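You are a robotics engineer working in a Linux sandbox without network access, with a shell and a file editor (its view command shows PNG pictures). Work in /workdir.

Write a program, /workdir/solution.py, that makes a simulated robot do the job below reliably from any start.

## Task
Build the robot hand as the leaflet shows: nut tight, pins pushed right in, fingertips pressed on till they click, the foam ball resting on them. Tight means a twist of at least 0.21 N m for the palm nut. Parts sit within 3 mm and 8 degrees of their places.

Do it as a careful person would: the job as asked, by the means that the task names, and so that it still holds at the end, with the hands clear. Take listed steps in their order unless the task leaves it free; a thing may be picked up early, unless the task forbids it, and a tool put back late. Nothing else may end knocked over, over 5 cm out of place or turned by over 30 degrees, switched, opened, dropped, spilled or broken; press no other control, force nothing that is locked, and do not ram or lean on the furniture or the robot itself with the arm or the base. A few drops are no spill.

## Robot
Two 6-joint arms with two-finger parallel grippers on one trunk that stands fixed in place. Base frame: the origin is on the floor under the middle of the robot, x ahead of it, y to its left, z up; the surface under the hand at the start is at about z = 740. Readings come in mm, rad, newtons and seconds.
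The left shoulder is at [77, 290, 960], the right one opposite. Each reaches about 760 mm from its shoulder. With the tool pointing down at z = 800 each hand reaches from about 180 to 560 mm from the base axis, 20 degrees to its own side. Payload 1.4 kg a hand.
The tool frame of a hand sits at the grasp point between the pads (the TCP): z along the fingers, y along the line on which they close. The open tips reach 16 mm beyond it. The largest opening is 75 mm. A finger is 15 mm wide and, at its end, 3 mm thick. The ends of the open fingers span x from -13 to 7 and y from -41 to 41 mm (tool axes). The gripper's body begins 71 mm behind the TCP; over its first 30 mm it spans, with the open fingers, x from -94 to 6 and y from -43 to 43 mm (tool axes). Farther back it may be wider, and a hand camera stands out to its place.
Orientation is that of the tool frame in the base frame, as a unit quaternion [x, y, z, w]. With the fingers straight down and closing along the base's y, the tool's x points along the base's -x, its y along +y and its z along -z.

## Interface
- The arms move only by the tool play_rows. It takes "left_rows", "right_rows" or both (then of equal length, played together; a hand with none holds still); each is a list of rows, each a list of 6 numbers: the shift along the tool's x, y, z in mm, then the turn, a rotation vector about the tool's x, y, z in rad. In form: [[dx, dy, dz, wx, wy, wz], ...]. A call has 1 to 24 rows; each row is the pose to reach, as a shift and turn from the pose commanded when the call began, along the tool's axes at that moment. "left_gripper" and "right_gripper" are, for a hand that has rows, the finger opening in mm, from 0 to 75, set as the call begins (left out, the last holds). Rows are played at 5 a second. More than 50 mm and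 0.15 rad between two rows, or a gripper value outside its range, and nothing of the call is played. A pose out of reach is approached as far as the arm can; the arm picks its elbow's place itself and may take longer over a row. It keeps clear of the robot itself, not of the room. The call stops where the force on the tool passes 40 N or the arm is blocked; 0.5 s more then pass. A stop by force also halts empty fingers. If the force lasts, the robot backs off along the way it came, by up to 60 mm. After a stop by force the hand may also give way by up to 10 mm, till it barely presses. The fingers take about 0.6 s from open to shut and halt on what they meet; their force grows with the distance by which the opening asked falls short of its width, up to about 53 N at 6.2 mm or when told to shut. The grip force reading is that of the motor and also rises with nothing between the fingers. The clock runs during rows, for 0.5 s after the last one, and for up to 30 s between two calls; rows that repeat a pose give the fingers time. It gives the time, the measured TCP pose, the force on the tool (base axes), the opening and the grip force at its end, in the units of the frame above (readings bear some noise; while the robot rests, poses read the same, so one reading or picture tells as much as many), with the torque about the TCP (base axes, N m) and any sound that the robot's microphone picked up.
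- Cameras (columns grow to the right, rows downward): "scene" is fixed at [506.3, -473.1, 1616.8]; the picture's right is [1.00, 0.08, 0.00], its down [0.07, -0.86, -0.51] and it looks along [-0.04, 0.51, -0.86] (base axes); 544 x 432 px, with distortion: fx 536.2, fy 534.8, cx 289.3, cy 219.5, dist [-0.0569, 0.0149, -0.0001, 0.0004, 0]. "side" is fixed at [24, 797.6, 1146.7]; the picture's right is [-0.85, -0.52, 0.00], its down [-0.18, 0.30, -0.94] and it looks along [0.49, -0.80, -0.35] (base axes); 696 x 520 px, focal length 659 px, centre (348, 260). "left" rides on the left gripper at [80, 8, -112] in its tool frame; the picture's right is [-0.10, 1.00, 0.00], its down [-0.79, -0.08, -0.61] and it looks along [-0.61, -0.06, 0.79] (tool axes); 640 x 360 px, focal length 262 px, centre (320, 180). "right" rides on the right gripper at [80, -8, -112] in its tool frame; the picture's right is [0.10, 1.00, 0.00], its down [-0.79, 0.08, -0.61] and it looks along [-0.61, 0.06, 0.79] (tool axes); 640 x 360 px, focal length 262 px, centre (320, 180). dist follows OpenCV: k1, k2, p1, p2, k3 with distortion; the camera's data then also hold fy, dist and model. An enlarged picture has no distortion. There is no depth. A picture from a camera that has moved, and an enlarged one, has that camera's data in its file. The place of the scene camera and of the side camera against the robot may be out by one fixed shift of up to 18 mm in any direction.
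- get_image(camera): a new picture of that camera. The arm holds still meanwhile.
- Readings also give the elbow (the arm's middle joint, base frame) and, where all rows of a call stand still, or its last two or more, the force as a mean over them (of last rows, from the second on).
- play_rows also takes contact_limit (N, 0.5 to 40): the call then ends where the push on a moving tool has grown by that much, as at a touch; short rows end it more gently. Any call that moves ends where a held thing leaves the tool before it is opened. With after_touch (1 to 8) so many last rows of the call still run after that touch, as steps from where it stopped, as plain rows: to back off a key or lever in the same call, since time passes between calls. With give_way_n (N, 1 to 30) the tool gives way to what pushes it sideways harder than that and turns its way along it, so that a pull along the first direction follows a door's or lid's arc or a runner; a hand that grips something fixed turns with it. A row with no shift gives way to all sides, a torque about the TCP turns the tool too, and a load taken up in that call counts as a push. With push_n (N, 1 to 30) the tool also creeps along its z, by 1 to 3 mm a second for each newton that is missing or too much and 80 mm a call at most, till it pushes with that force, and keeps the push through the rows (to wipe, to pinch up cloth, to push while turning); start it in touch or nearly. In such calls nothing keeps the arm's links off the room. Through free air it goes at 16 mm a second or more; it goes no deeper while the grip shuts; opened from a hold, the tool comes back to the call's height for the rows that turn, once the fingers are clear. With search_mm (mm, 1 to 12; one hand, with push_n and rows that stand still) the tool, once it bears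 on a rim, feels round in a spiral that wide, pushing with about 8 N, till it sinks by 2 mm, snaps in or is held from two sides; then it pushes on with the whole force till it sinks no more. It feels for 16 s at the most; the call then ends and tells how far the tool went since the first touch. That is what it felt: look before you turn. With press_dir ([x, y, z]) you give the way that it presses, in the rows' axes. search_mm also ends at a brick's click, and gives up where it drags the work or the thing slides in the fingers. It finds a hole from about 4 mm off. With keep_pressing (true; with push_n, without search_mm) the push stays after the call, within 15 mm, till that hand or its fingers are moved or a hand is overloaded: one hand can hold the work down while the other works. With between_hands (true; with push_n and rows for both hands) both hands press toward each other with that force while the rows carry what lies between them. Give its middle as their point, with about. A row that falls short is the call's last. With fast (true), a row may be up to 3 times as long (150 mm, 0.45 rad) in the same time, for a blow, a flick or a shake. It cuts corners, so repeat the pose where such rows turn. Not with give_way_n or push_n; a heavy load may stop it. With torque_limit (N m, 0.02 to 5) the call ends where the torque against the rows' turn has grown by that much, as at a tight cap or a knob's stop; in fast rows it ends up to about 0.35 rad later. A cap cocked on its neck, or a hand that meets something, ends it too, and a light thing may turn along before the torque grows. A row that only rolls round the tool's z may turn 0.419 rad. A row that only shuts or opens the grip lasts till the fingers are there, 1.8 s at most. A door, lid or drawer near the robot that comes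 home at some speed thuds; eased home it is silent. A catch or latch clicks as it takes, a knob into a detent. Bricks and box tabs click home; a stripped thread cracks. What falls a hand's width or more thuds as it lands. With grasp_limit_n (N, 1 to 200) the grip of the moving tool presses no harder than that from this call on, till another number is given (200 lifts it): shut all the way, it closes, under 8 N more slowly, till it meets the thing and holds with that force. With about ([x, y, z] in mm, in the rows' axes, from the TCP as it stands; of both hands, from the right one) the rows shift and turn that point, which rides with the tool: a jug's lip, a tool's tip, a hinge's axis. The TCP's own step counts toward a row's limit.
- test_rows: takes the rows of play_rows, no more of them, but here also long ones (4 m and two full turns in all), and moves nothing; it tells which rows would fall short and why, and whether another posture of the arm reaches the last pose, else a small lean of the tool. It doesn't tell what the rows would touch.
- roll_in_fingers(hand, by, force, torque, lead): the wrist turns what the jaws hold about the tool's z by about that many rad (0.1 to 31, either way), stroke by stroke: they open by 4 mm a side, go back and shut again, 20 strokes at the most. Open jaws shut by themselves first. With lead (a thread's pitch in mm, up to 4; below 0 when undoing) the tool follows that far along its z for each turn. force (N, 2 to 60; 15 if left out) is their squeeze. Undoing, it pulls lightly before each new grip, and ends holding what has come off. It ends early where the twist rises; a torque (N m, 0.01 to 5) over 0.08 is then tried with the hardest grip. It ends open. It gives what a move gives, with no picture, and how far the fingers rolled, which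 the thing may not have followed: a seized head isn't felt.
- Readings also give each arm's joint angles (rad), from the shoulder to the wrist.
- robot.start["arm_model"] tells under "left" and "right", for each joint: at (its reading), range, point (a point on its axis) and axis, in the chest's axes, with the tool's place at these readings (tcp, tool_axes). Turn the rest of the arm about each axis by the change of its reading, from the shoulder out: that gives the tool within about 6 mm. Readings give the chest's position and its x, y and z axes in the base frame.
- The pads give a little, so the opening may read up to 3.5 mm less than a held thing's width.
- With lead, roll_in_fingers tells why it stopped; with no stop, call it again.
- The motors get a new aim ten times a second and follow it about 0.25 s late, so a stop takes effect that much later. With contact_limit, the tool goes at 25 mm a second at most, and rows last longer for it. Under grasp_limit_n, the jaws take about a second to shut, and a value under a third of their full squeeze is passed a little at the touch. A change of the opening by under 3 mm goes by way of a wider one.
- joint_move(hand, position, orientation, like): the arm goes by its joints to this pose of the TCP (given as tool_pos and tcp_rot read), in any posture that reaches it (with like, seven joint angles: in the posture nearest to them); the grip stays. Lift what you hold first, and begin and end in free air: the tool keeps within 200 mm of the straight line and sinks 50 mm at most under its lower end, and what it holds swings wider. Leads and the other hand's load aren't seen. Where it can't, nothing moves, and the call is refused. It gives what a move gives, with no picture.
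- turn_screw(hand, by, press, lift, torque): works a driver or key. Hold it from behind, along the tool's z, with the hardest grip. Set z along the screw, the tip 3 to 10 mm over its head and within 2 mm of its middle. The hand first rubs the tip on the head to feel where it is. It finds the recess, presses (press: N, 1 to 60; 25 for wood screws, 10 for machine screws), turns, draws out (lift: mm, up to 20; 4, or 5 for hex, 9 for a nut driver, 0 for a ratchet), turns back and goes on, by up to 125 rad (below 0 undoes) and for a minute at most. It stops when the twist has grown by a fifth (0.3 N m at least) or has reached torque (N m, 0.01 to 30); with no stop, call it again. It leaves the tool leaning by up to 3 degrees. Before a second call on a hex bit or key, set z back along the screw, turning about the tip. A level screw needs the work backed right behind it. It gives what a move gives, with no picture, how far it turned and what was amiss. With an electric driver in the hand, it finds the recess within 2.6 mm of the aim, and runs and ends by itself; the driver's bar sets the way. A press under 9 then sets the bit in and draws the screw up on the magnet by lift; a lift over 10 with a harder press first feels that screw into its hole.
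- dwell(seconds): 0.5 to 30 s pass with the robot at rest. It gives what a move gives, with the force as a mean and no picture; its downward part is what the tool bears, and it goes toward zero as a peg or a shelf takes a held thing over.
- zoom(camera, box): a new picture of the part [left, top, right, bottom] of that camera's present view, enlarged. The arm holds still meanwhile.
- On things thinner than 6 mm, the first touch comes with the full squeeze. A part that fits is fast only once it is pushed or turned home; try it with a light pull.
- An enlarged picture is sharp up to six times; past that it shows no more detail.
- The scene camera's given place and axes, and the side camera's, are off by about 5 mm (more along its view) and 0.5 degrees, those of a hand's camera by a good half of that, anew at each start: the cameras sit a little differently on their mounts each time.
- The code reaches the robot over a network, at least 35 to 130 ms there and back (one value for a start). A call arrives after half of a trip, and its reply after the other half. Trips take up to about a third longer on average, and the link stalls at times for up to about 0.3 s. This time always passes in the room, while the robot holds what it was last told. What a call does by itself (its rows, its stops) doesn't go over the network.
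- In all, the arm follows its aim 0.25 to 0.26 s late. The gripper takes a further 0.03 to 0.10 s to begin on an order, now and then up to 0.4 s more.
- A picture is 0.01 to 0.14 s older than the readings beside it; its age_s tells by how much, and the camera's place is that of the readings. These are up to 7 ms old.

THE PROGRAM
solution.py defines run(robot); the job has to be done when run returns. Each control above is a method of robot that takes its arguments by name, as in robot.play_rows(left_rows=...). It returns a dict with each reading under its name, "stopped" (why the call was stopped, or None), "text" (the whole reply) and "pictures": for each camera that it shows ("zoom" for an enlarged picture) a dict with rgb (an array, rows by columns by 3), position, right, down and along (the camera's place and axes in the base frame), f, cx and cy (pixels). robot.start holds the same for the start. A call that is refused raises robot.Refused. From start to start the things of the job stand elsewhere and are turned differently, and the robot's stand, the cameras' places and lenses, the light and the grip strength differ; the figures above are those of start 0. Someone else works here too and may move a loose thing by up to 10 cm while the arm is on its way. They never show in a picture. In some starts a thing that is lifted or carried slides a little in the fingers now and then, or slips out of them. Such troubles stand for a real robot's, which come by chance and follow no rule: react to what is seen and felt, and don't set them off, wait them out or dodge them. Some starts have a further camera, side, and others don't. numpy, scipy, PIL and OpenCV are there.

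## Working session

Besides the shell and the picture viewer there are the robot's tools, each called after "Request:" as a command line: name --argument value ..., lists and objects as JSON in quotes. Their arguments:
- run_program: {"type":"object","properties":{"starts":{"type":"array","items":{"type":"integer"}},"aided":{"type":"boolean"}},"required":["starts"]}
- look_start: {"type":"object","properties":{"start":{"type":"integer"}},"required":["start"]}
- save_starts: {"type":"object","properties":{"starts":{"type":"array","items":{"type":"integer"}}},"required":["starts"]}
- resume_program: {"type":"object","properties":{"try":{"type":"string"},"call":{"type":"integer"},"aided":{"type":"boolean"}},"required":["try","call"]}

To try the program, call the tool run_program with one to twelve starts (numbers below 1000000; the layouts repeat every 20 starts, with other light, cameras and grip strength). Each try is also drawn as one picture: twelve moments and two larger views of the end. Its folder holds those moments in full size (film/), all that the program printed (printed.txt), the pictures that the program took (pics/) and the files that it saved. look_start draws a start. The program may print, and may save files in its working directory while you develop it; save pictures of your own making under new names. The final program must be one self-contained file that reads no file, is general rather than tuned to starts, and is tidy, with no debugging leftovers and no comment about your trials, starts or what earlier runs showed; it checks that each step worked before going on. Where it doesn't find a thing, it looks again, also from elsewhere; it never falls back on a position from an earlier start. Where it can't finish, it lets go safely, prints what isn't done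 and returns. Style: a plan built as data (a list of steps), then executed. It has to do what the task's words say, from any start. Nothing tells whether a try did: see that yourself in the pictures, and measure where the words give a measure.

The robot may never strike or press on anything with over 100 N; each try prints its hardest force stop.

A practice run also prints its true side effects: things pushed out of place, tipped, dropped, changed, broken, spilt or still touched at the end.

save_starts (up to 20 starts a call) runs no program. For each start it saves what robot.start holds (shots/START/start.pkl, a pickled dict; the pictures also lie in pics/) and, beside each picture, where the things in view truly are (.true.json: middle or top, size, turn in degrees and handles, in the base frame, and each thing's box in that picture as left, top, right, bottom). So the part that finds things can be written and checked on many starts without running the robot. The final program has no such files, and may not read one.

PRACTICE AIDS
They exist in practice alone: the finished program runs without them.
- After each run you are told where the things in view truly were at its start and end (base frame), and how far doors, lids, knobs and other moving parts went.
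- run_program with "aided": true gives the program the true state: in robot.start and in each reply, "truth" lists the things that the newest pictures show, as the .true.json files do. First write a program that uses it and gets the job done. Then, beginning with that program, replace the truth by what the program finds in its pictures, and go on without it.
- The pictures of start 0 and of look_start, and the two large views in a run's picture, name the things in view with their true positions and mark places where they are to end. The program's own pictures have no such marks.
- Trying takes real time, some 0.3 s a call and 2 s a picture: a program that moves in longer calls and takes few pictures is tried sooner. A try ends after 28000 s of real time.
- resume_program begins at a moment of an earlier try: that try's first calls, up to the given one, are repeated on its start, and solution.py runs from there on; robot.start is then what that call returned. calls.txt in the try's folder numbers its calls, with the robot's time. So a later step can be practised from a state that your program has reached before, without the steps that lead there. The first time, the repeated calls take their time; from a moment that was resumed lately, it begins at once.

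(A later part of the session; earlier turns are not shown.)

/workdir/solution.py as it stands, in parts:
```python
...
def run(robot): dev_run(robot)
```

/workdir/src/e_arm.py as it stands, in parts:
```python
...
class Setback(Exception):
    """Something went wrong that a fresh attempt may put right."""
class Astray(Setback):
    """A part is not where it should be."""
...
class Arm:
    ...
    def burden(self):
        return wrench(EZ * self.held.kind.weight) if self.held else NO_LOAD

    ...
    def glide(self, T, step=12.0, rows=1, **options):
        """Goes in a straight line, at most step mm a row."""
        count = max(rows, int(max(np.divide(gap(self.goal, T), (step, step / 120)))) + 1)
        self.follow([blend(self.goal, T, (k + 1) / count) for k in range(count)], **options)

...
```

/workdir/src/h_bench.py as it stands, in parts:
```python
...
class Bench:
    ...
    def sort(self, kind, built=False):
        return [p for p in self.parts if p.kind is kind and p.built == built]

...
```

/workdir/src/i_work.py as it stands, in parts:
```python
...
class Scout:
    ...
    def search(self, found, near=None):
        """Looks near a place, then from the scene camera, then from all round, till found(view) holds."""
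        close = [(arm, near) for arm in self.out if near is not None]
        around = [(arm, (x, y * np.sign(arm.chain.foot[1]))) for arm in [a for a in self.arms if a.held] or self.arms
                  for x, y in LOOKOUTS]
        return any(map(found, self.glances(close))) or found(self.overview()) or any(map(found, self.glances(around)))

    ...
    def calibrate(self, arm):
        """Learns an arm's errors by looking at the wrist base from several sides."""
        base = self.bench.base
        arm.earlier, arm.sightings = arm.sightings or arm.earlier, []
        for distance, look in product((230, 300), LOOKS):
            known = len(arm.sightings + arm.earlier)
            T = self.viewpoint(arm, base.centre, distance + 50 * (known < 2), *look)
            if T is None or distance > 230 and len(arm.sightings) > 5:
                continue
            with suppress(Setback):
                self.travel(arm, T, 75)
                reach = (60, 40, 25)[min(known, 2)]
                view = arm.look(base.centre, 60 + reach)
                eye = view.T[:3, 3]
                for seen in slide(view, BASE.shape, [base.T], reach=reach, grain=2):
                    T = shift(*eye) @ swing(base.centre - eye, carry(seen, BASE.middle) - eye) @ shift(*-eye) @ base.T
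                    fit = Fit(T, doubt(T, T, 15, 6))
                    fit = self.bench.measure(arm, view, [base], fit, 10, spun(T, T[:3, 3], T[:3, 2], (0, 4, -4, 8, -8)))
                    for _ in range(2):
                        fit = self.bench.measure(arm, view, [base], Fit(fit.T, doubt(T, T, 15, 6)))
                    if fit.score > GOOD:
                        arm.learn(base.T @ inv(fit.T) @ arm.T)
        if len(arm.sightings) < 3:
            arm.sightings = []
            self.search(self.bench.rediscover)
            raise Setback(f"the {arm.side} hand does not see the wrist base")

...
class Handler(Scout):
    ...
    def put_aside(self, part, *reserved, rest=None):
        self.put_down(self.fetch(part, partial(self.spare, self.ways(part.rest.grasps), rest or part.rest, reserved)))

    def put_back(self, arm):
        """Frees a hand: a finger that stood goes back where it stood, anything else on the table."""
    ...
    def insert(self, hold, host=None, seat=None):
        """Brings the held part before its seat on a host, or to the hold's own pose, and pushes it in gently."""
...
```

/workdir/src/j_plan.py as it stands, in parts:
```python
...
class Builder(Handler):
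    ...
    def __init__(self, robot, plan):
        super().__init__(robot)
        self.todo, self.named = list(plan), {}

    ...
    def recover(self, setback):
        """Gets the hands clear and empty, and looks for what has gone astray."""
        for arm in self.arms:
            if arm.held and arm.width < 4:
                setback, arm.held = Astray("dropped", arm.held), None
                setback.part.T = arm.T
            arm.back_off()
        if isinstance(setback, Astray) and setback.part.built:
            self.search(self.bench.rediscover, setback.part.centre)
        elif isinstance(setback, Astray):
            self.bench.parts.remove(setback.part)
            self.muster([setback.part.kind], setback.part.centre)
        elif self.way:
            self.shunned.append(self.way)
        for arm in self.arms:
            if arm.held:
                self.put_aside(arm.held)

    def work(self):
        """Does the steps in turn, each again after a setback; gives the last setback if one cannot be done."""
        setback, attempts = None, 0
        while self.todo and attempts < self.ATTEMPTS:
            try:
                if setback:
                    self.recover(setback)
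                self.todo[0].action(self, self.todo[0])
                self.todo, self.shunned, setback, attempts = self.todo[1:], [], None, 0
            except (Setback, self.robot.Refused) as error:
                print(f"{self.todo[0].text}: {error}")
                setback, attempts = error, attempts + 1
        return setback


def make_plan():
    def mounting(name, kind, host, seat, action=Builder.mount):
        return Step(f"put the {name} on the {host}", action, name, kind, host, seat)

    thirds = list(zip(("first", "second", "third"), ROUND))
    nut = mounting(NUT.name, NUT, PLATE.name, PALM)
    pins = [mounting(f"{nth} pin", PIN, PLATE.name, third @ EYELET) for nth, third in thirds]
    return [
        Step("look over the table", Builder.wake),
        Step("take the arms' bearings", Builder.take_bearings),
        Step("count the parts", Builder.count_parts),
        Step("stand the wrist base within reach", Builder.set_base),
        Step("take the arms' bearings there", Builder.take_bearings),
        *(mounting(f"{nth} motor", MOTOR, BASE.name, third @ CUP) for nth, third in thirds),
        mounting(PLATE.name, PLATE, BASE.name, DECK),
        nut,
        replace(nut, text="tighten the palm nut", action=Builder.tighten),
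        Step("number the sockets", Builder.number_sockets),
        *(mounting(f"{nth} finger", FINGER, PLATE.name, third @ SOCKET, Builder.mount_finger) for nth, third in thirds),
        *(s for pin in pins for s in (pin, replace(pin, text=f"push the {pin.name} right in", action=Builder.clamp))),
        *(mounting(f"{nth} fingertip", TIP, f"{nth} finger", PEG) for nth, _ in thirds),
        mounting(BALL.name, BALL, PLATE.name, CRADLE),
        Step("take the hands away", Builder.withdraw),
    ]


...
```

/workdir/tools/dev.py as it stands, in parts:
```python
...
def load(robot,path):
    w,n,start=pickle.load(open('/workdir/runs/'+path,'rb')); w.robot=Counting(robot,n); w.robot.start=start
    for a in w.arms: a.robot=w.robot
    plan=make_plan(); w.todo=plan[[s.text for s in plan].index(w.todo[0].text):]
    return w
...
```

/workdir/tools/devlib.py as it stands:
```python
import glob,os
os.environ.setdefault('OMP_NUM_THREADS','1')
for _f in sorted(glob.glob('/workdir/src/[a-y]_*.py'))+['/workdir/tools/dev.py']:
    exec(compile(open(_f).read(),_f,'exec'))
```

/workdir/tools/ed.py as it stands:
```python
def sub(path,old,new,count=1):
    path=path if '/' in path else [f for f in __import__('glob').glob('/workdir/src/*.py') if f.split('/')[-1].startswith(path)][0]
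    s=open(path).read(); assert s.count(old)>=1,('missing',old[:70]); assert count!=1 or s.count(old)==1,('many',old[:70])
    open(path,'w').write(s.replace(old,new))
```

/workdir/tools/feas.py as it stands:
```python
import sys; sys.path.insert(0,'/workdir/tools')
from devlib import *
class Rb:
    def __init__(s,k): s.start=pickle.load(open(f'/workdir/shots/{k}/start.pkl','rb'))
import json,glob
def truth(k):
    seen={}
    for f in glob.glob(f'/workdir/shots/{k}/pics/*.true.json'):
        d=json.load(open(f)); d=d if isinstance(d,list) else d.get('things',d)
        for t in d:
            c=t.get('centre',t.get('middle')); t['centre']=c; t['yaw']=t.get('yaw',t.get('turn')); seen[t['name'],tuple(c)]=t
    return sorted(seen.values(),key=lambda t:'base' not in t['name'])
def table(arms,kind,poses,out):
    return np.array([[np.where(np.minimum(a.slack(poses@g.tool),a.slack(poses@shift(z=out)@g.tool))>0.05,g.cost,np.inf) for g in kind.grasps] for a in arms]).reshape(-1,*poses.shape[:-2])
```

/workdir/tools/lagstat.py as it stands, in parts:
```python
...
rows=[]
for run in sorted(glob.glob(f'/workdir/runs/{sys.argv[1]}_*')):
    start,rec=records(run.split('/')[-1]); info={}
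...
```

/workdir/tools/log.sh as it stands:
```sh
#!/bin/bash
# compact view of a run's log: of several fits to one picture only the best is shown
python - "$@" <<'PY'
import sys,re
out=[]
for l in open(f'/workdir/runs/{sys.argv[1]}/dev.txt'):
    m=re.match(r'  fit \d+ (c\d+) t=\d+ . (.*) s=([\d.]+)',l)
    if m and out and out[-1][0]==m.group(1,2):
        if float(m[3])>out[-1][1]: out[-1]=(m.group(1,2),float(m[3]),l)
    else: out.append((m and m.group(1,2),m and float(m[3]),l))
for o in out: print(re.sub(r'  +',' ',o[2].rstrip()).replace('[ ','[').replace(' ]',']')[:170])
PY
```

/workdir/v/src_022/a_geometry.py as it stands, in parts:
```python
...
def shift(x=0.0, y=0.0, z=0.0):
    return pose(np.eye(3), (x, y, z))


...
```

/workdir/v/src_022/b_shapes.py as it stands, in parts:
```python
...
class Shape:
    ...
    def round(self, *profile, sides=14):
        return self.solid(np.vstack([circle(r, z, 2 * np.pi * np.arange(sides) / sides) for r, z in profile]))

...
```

View /workdir/runs/024_start46/film.png

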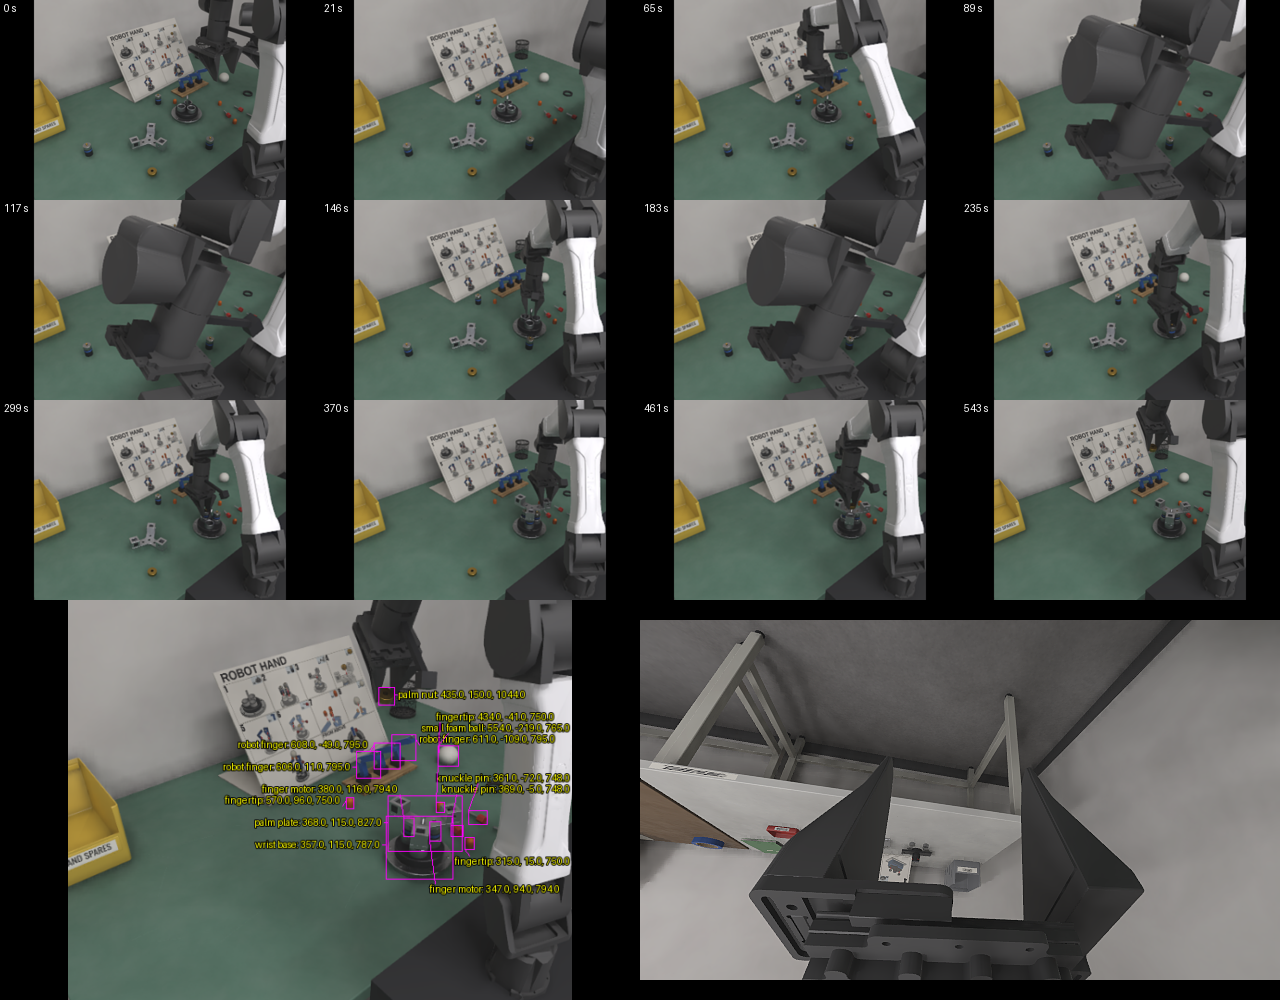

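```bash
cd /workdir && cat > /tmp/e4.py <<'EOF'
import sys; sys.path.insert(0,'tools')
from ed import sub
sub('c_','''hover=45, depth=13, stages=((4, 9.5),))''','''hover=45, depth=13, stages=((4, 9.5),), sinks=10.5)''')
sub('j_','''self.put_aside(arm.held)''','''self.put_back(arm)''')
sub('i_','''                arm.retreat = tool @ shift(z=-50) if hold.grasp.skew else shift(*out * (kind.depth + 30)) @ tool
                return
            arm.glide(shift(*out * (kind.depth + 25)) @ tool, 4, load=arm.burden())
        raise Setback(f"the {kind.name} does not go in")
''','''                break
            arm.glide(shift(*out * (kind.depth + 25)) @ tool, 4, load=arm.burden())
            caught = (arm.T - tool)[:3, 3] @ out < kind.depth - 1
            if caught:
                break
        else:
            raise Setback(f"the {kind.name} does not go in")
        arm.retreat = tool @ shift(z=-50) if hold.grasp.skew else shift(*out * (kind.depth + 30)) @ tool
''')
EOF
python /tmp/e4.py; cat > tools/scores.py <<'EOF'
import sys,re,glob,subprocess,numpy as np
S={}
for d in glob.glob(f'/workdir/runs/{sys.argv[1]}_*'):
    for l in subprocess.run(['/workdir/tools/log.sh',d.split('/')[-1]],capture_output=True,text=True).stdout.split('\n'):
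        m=re.match(r' fit (\d+) c\d+ t=\d+ . (.*) s=([\d.]+)',l)
        if m: S.setdefault(re.sub(r'\+\d+','+',m[2]),[]).append((float(m[3]),d.split('start')[1]+':'+m[1]))
for k,v in sorted(S.items()):
    v.sort(); print(k,len(v),np.percentile([a for a,_ in v],[5,25,50,95]).round(2),' '.join(f'{a}@{b}' for a,b in v[:int(sys.argv[2]) if sys.argv[2:] else 5] if a<.5))
EOF
python tools/scores.py 024 8; for k in 42 32; do tools/log.sh 024_start$k | grep -B14 'not see' | cut -c1-130; done; grep -h -B1 'fell short' runs/024_start42/dev.txt | cut -c1-200;  grep -h 'out of reach' runs/024_start*/replies.txt | cut -c1-300 | head
```

```text
fingertip 6 [0.88 0.88 0.9  0.91] 
fingertip* 3 [0.86 0.88 0.9  0.92] 
motor 102 [0.6  0.69 0.74 0.81] 
motor* 93 [0.68 0.72 0.76 0.82] 
palm nut 43 [0.   0.41 0.72 0.78] 0.0@32:262 0.0@35:219 0.0@37:212 0.0@37:259 0.0@37:304 0.0@41:232 0.0@41:278 0.0@42:362
palm nut* 281 [0.23 0.71 0.75 0.81] 0.08@29:206 0.08@42:271 0.09@37:261 0.09@42:316 0.11@47:217 0.12@46:207 0.12@46:208 0.12@47:216
palm plate 34 [0.68 0.73 0.76 0.81] 
palm plate* 31 [0.68 0.73 0.76 0.79] 
palm plate+ 78 [0.62 0.65 0.68 0.72] 0.31@42:391
pin 23 [0.62 0.68 0.7  0.75] 0.02@29:37
pin* 11 [0.6  0.62 0.68 0.76] 
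wrist base 336 [0.18 0.7  0.74 0.83] 0.09@32:13 0.09@32:34 0.1@32:25 0.1@42:78 0.11@32:37 0.12@42:94 0.15@32:12 0.15@32:17
wrist base* 10 [0.68 0.72 0.74 0.78] 
wrist base+ 171 [0.59 0.65 0.68 0.76] 0.27@42:397 0.29@42:398
 fit 57 c119 t=185 l wrist base s=0.76 n=1285 d=[0.3 0.1 0.] r=[-0. 0. -0.] z=0.0 tilt=[0. 0.]
 fit 60 c122 t=191 l wrist base s=0.75 n=1213 d=[0.5 0.9 0.2] r=[-0.1 -0. 0.4] z=0.2 tilt=[-0. 0.1]
 fit 63 c125 t=195 l wrist base s=0.81 n=1237 d=[0.4 0.9 0.7] r=[0.3 -0.2 -0.] z=0.1 tilt=[0.1 -0.]
 fit 66 c128 t=200 l wrist base s=0.81 n=1256 d=[0.4 -0.7 1.2] r=[-0.1 -0.2 -0.1] z=0.8 tilt=[0.1 -0.2]
 fit 71 c134 t=216 r wrist base s=0.18 n=1273 d=[-0. 0. -0.1] r=[-0. -0.1 0.] z=-0.4 tilt=[-4.8 3.9]
 fit 73 c137 t=221 r wrist base s=0.16 n=1274 d=[2.6 -0.9 -3.8] r=[0.8 0.5 -1.] z=-5.8 tilt=[-4.8 1.5]
 fit 75 c140 t=225 r wrist base s=0.17 n=1181 d=[7.8 -0.5 -1.1] r=[1.8 1.6 4.2] z=-1.4 tilt=[-2.8 0.8]
 fit 78 c143 t=231 r wrist base s=0.10 n=1213 d=[-0.5 1. -7.3] r=[0.4 0.3 0.4] z=-9.2 tilt=[-5.4 -2.8]
 fit 81 c146 t=236 r wrist base s=0.16 n=1247 d=[11.2 10.6 -6.7] r=[-3.4 2.9 12.1] z=4.0 tilt=[-3.1 1.]
 fit 85 c149 t=239 r wrist base s=0.17 n=1228 d=[0.9 0.8 -0.8] r=[-0.3 2.2 -0.5] z=1.5 tilt=[-1.9 1.2]
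 fit 87 c152 t=243 r wrist base s=0.16 n=1274 d=[14.6 -0. -7.] r=[4.1 1.6 -6.3] z=1.6 tilt=[-1.9 -1.]
 fit 91 c155 t=247 r wrist base s=0.17 n=1196 d=[-0.4 -0.2 1.8] r=[1.4 0.8 -2.3] z=0.5 tilt=[-1.5 -1.4]
 fit 94 c158 t=254 r wrist base s=0.12 n=1273 d=[0.2 -0. -0.4] r=[0.1 0.7 -0.8] z=3.4 tilt=[-1.9 -1.5]
 fit 98 c161 t=259 r wrist base s=0.18 n=1219 d=[-0.5 -0.5 1.9] r=[-1.3 2.6 0.2] z=1.1 tilt=[0.1 0.6]
!!! setback the right hand does not see the wrist base calibrate < take_bearings < work
 fit 1 c26 t=36 l wrist base s=0.78 n=1295 d=[-0.9 0.1 -2.2] r=[-0.4 -1.9 -1.2] z=-2.1 tilt=[-1.7 1.4]
 fit 4 c29 t=41 l wrist base s=0.74 n=1255 d=[-0.6 -0.6 0.5] r=[0.3 -0. -0.1] z=1.2 tilt=[0. 0.1]
 fit 7 c32 t=45 l wrist base s=0.16 n=1141 d=[6.4 11.7 -3.7] r=[-0.1 0.4 -9.7] z=10.1 tilt=[-4.1 -4.3]
 fit 12 c35 t=49 l wrist base s=0.15 n=1072 d=[-0.7 0.1 0.2] r=[-0.5 3.2 -0.1] z=18.4 tilt=[3.8 -1.5]
 fit 13 c38 t=53 l wrist base s=0.09 n=1236 d=[-3.9 0.9 3.9] r=[-2.6 -2.9 -7.2] z=-0.3 tilt=[-3. -3.]
 fit 17 c41 t=57 l wrist base s=0.15 n=1241 d=[1.5 1.4 -2.7] r=[0.4 -0.9 1.5] z=-2.5 tilt=[-9.4 -3.]
 fit 20 c44 t=62 l wrist base s=0.19 n=1260 d=[1.3 0.2 -1.] r=[0. 1.9 2.3] z=1.9 tilt=[-2.1 -2.4]
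 fit 23 c47 t=64 l wrist base s=0.19 n=1254 d=[1.5 0.2 -0.9] r=[-0.6 1.1 2.2] z=2.7 tilt=[-2.8 -2.1]
 fit 25 c50 t=69 l wrist base s=0.10 n=1097 d=[-3.7 9.2 -1.5] r=[2.8 2.2 -7.6] z=-7.4 tilt=[-1.3 -6.5]
 fit 28 c53 t=73 l wrist base s=0.16 n=1235 d=[14.7 -1.2 -4.] r=[0.2 -1.5 -5.2] z=10.4 tilt=[-5.2 -2.4]
 fit 31 c56 t=77 l wrist base s=0.16 n=1089 d=[6.6 3.1 -2.5] r=[0.5 3.7 13.5] z=15.9 tilt=[0. -2.3]
 fit 34 c59 t=81 l wrist base s=0.09 n=1266 d=[-0.6 -0.6 2.] r=[-2.3 -3.1 -5.] z=-2.7 tilt=[-3.1 -1.9]
 fit 37 c62 t=86 l wrist base s=0.11 n=1252 d=[-0. 9.3 4.1] r=[1.3 0.1 -2.7] z=12.7 tilt=[-2.3 -5.1]
 fit 41 c65 t=90 l wrist base s=0.19 n=1259 d=[1.7 0.1 -2.7] r=[-0.9 1.1 -0.1] z=1.0 tilt=[0.1 -1.4]
!!! setback the left hand does not see the wrist base calibrate < take_bearings < work
   call 463 play_rows None {'left hand out of reach, approached as far as the arm can': 'row 3 (row 3: joint 4 at its end (1 is at the shoulder); short by 11.0 mm and 0.0 rad)'}
!!! setback the left arm fell short play < follow < glide < back_off < pick < g < fetch < put_aside < recover < recover < work
left hand out of reach, approached as far as the arm can: row 3 (row 3: joint 4 at its end (1 is at the shoulder); short by 11.0 mm and 0.0 rad)
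```

```bash
cd /workdir && cat > /tmp/e5.py <<'EOF'
import sys; sys.path.insert(0,'tools')
from ed import sub
sub('j_','''        self.todo, self.named = list(plan), {}''','''        self.plan, self.todo, self.named = plan, list(plan), {}''')
sub('j_','''            self.search(self.bench.rediscover, setback.part.centre)
''','''            if len(self.bench.built) == 1:
                self.todo[:] = [s for s in self.plan if s in self.todo or s.kind is BASE]
            self.search(self.bench.rediscover, setback.part.centre if all(a.sightings for a in self.arms) else None)
''')
sub('j_','''            self.bench.parts.remove(setback.part)
''','''            self.bench.parts = [p for p in self.bench.parts if p is not setback.part]
''')
sub('i_','''            self.search(self.bench.rediscover)
            raise Setback(f"the {arm.side} hand does not see the wrist base")''','''            raise Astray(f"the {arm.side} hand does not see the wrist base", base)''')
sub('j_','''Builder.set_base),''','''Builder.set_base, kind=BASE),''')
sub('j_','''bearings there", Builder.take_bearings),''','''bearings there", Builder.take_bearings, kind=BASE),''')
sub('j_','''        setback, attempts = None, 0
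        while self.todo and attempts < self.ATTEMPTS:''','''        setback, failed = None, []
        while self.todo and failed.count(self.todo[0]) < self.ATTEMPTS:''')
sub('j_','''                self.todo, self.shunned, setback, attempts = self.todo[1:], [], None, 0''','''                self.todo, self.shunned, setback = self.todo[1:], [], None''')
sub('j_','''                setback, attempts = error, attempts + 1''','''                setback, failed = error, [*failed, self.todo[0]]''')
sub('tools/dev.py','''    plan=make_plan(); w.todo''','''    plan=w.plan=make_plan(); w.todo''')
EOF
python /tmp/e5.py; python tools/dry.py 11 14; tools/log.sh 024_start41 | sed -n '/saved after count/,/saved after stand/p' | cut -c1-130 | head -30;  tools/log.sh 024_start47 | grep -A8 'left the tool' | cut -c1-130
```

```text
11 left 0 calls 350 looks 129 t 617 cpu 61
14 left 0 calls 361 looks 129 t 666 cpu 48
=== saved after count the parts t=104 cpu=24 67
 fit 43 c73 t=123 l motor s=0.77 n=285 d=[0.7 -2.8 -2.6] r=[-0.4 -0.8 -5.] z=-2.0 tilt=[-0.4 0.8]
 fit 44 c75 t=124 l motor s=0.78 n=276 d=[1.1 1.7 -0.4] r=[0.1 0.1 -0.3] z=-2.4 tilt=[-0.2 0.7]
!!! setback the motor had to be drawn within reach draw_in < unblock < fetch < put_aside < set_base < work
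 fit 45 c96 t=166 r pin s=0.68 n=172 d=[1.4 0.6 0.2] r=[0.6 0.1 0.1] z=6.9 tilt=[-21.5 53.1]
 fit 46 c99 t=168 r pin s=0.62 n=169 d=[0.4 -0.3 0.1] r=[0.3 0. 0.1] z=7.1 tilt=[-21.6 53.1]
 pick pin r lean 0 open 38 cost 0.04 w=16.9 at [397. -1.4]
 fit 47 c106 t=176 r pin* s=0.64 n=145 d=[0.1 0.1 -0.1] r=[0.7 0.3 0.3] z=49.2 tilt=[27.9 50.]
 put_down r lean -0 open 38 cost 0.08 at [458. -48.8] yaw -120
 fit 49 c115 t=189 r pin s=0.70 n=154 d=[2.8 2.3 1.7] r=[-0.7 -1. 1.7] z=6.9 tilt=[-40.5 40.5]
 fit 50 c117 t=190 r pin s=0.70 n=150 d=[0. -0. 0.] r=[0.1 -0.2 0.1] z=7.0 tilt=[-40.5 40.5]
 pick pin r lean -0 open 38 cost 0.06 w=17.1 at [345.5 -24.6]
 fit 52 c125 t=199 r pin* s=0.61 n=121 d=[0.4 0.4 -0.1] r=[-0. -0.3 0.3] z=48.5 tilt=[-49.5 -28.8]
 put_down r lean -0 open 38 cost 0.16 at [470.8 -120.] yaw 30
 fit 53 c134 t=210 r pin s=0.70 n=153 d=[2.9 1.2 0.9] r=[-0. -0.8 0.3] z=7.1 tilt=[-50.1 27.9]
 fit 54 c137 t=212 r pin s=0.74 n=149 d=[0.3 -0.2 0.1] r=[0.1 0. -0.] z=7.2 tilt=[-50.1 27.9]
 pick pin r lean 1 open 38 cost 0.03 w=17.1 at [358.8 -96.6]
 fit 55 c145 t=221 r pin* s=0.60 n=117 d=[1.1 0.6 -0.] r=[0.5 0.6 -0.2] z=46.8 tilt=[-49.9 -28.2]
 put_down r lean -0 open 38 cost 0.15 at [365.8 -246.] yaw 30
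 fit 57 c156 t=243 l motor s=0.65 n=297 d=[-3.5 -0.4 0.4] r=[0. 0.1 -1.] z=9.8 tilt=[-53.6 20.1]
 fit 58 c160 t=246 l motor s=0.71 n=291 d=[0.6 1.9 0.4] r=[-0. -0. 0.2] z=10.2 tilt=[-53.7 20.]
!!! setback the motor had to be drawn within reach draw_in < unblock < fetch < put_aside < set_base < work
 fit 59 c176 t=273 l wrist base s=0.76 n=1164 d=[-0.3 -0.6 0.3] r=[-0. -0. -0.] z=0.3 tilt=[-0. 0.]
 fit 60 c179 t=275 l wrist base s=0.76 n=1158 d=[0.3 -0.5 -0.1] r=[0. -0.1 0.] z=0.2 tilt=[-0.1 -0.]
 pick wrist base l lean 8 open 28 cost 0.01 w=7.6 at [468.8 99.9]
 fit 61 c185 t=283 l wrist base* s=0.76 n=1125 d=[-0. 0. 0.2] r=[0. -0.2 0.] z=46.7 tilt=[0.2 -0.3]
 put_down l lean 8 open 28 cost 0.01 at [329. -12.] yaw -73
=== saved after stand the wrist base within reach t=291 cpu=41 191
 call 192 play_rows stopped in row 3 (left hand): the held thing left the tool; the commanded pose is now the measured one {}
!!! setback the left arm stopped in row 3 (left hand): the held thing left the tool; the commanded pose is now the measured one pl
 fit 104 c201 t=296 l motor s=0.67 n=262 d=[0.7 2.5 -2.8] r=[-1.2 0.3 3.] z=-2.8 tilt=[0.3 0.1]
 fit 105 c205 t=299 l motor s=0.73 n=279 d=[-0.3 0.4 1.3] r=[-0.1 -0.3 4.4] z=-1.5 tilt=[0. 0.2]
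 pick motor l lean -1 open 46 cost 0.04 w=25.1 at [570.8 322.1]
 fit 106 c215 t=311 l motor* s=0.78 n=252 d=[-0.9 -0.2 -0.3] r=[-0.2 -0.4 0.] z=71.4 tilt=[0.2 0.1]
 fit 108 c216 t=311 l wrist base+1 s=0.79 n=1050 d=[-0.7 -1.3 0.3] r=[0.1 -0. -0.3] z=0.3 tilt=[-0. -0.1]
 fit 109 c218 t=312 l motor* s=0.78 n=248 d=[-0. -0. 0.] r=[0. 0.1 0.] z=59.7 tilt=[-0. 0.1]
 fit 111 c219 t=312 l wrist base+1 s=0.76 n=789 d=[-0. 0. -0.2] r=[-0.1 -0. 0.] z=0.2 tilt=[-0. -0.1]
 press c225 aim 12 True at 9.4 side=[-0.3 1.3 0.] push 2.0 F=[-1.5, 1.3, -1.2]
--
 call 325 play_rows stopped in row 10 (left hand): the held thing left the tool; the commanded pose is now the measured one {}
!!! setback the left arm stopped in row 10 (left hand): the held thing left the tool; the commanded pose is now the measured one p
 fit 156 c334 t=450 l palm plate s=0.78 n=987 d=[-0.2 -0.2 0.7] r=[0.1 0.6 0.2] z=-0.4 tilt=[-0.3 -0.5]
 fit 157 c336 t=452 l palm plate s=0.75 n=998 d=[0.3 -0.4 0.1] r=[-0.1 -0. -0.1] z=-0.3 tilt=[-0.3 -0.4]
 pick palm plate l lean 1 open 48 cost 0.00 w=27.7 at [346.5 391.2]
 fit 158 c343 t=461 l palm plate* s=0.73 n=1030 d=[-0.7 0.1 0.3] r=[0.1 0.2 0.1] z=120.4 tilt=[0.5 0.4]
 fit 160 c344 t=461 l wrist base+3 s=0.59 n=789 d=[-1. -1.4 1.9] r=[0.5 -0.6 -0.3] z=1.9 tilt=[-0.6 -0.5]
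 fit 161 c349 t=465 l palm plate* s=0.73 n=1036 d=[-0. 0. -0.] r=[-0. -0. -0.] z=107.1 tilt=[-0.6 -0.7]
 fit 163 c350 t=465 l wrist base+3 s=0.57 n=520 d=[0.1 0.1 -0.1] r=[0.1 0.1 0.1] z=1.8 tilt=[-0.5 -0.6]
 press c354 aim 15 True at 8.9 side=[0.8 1.5 0.] push 2.0 F=[1.6, -0.8, -0.7]
```

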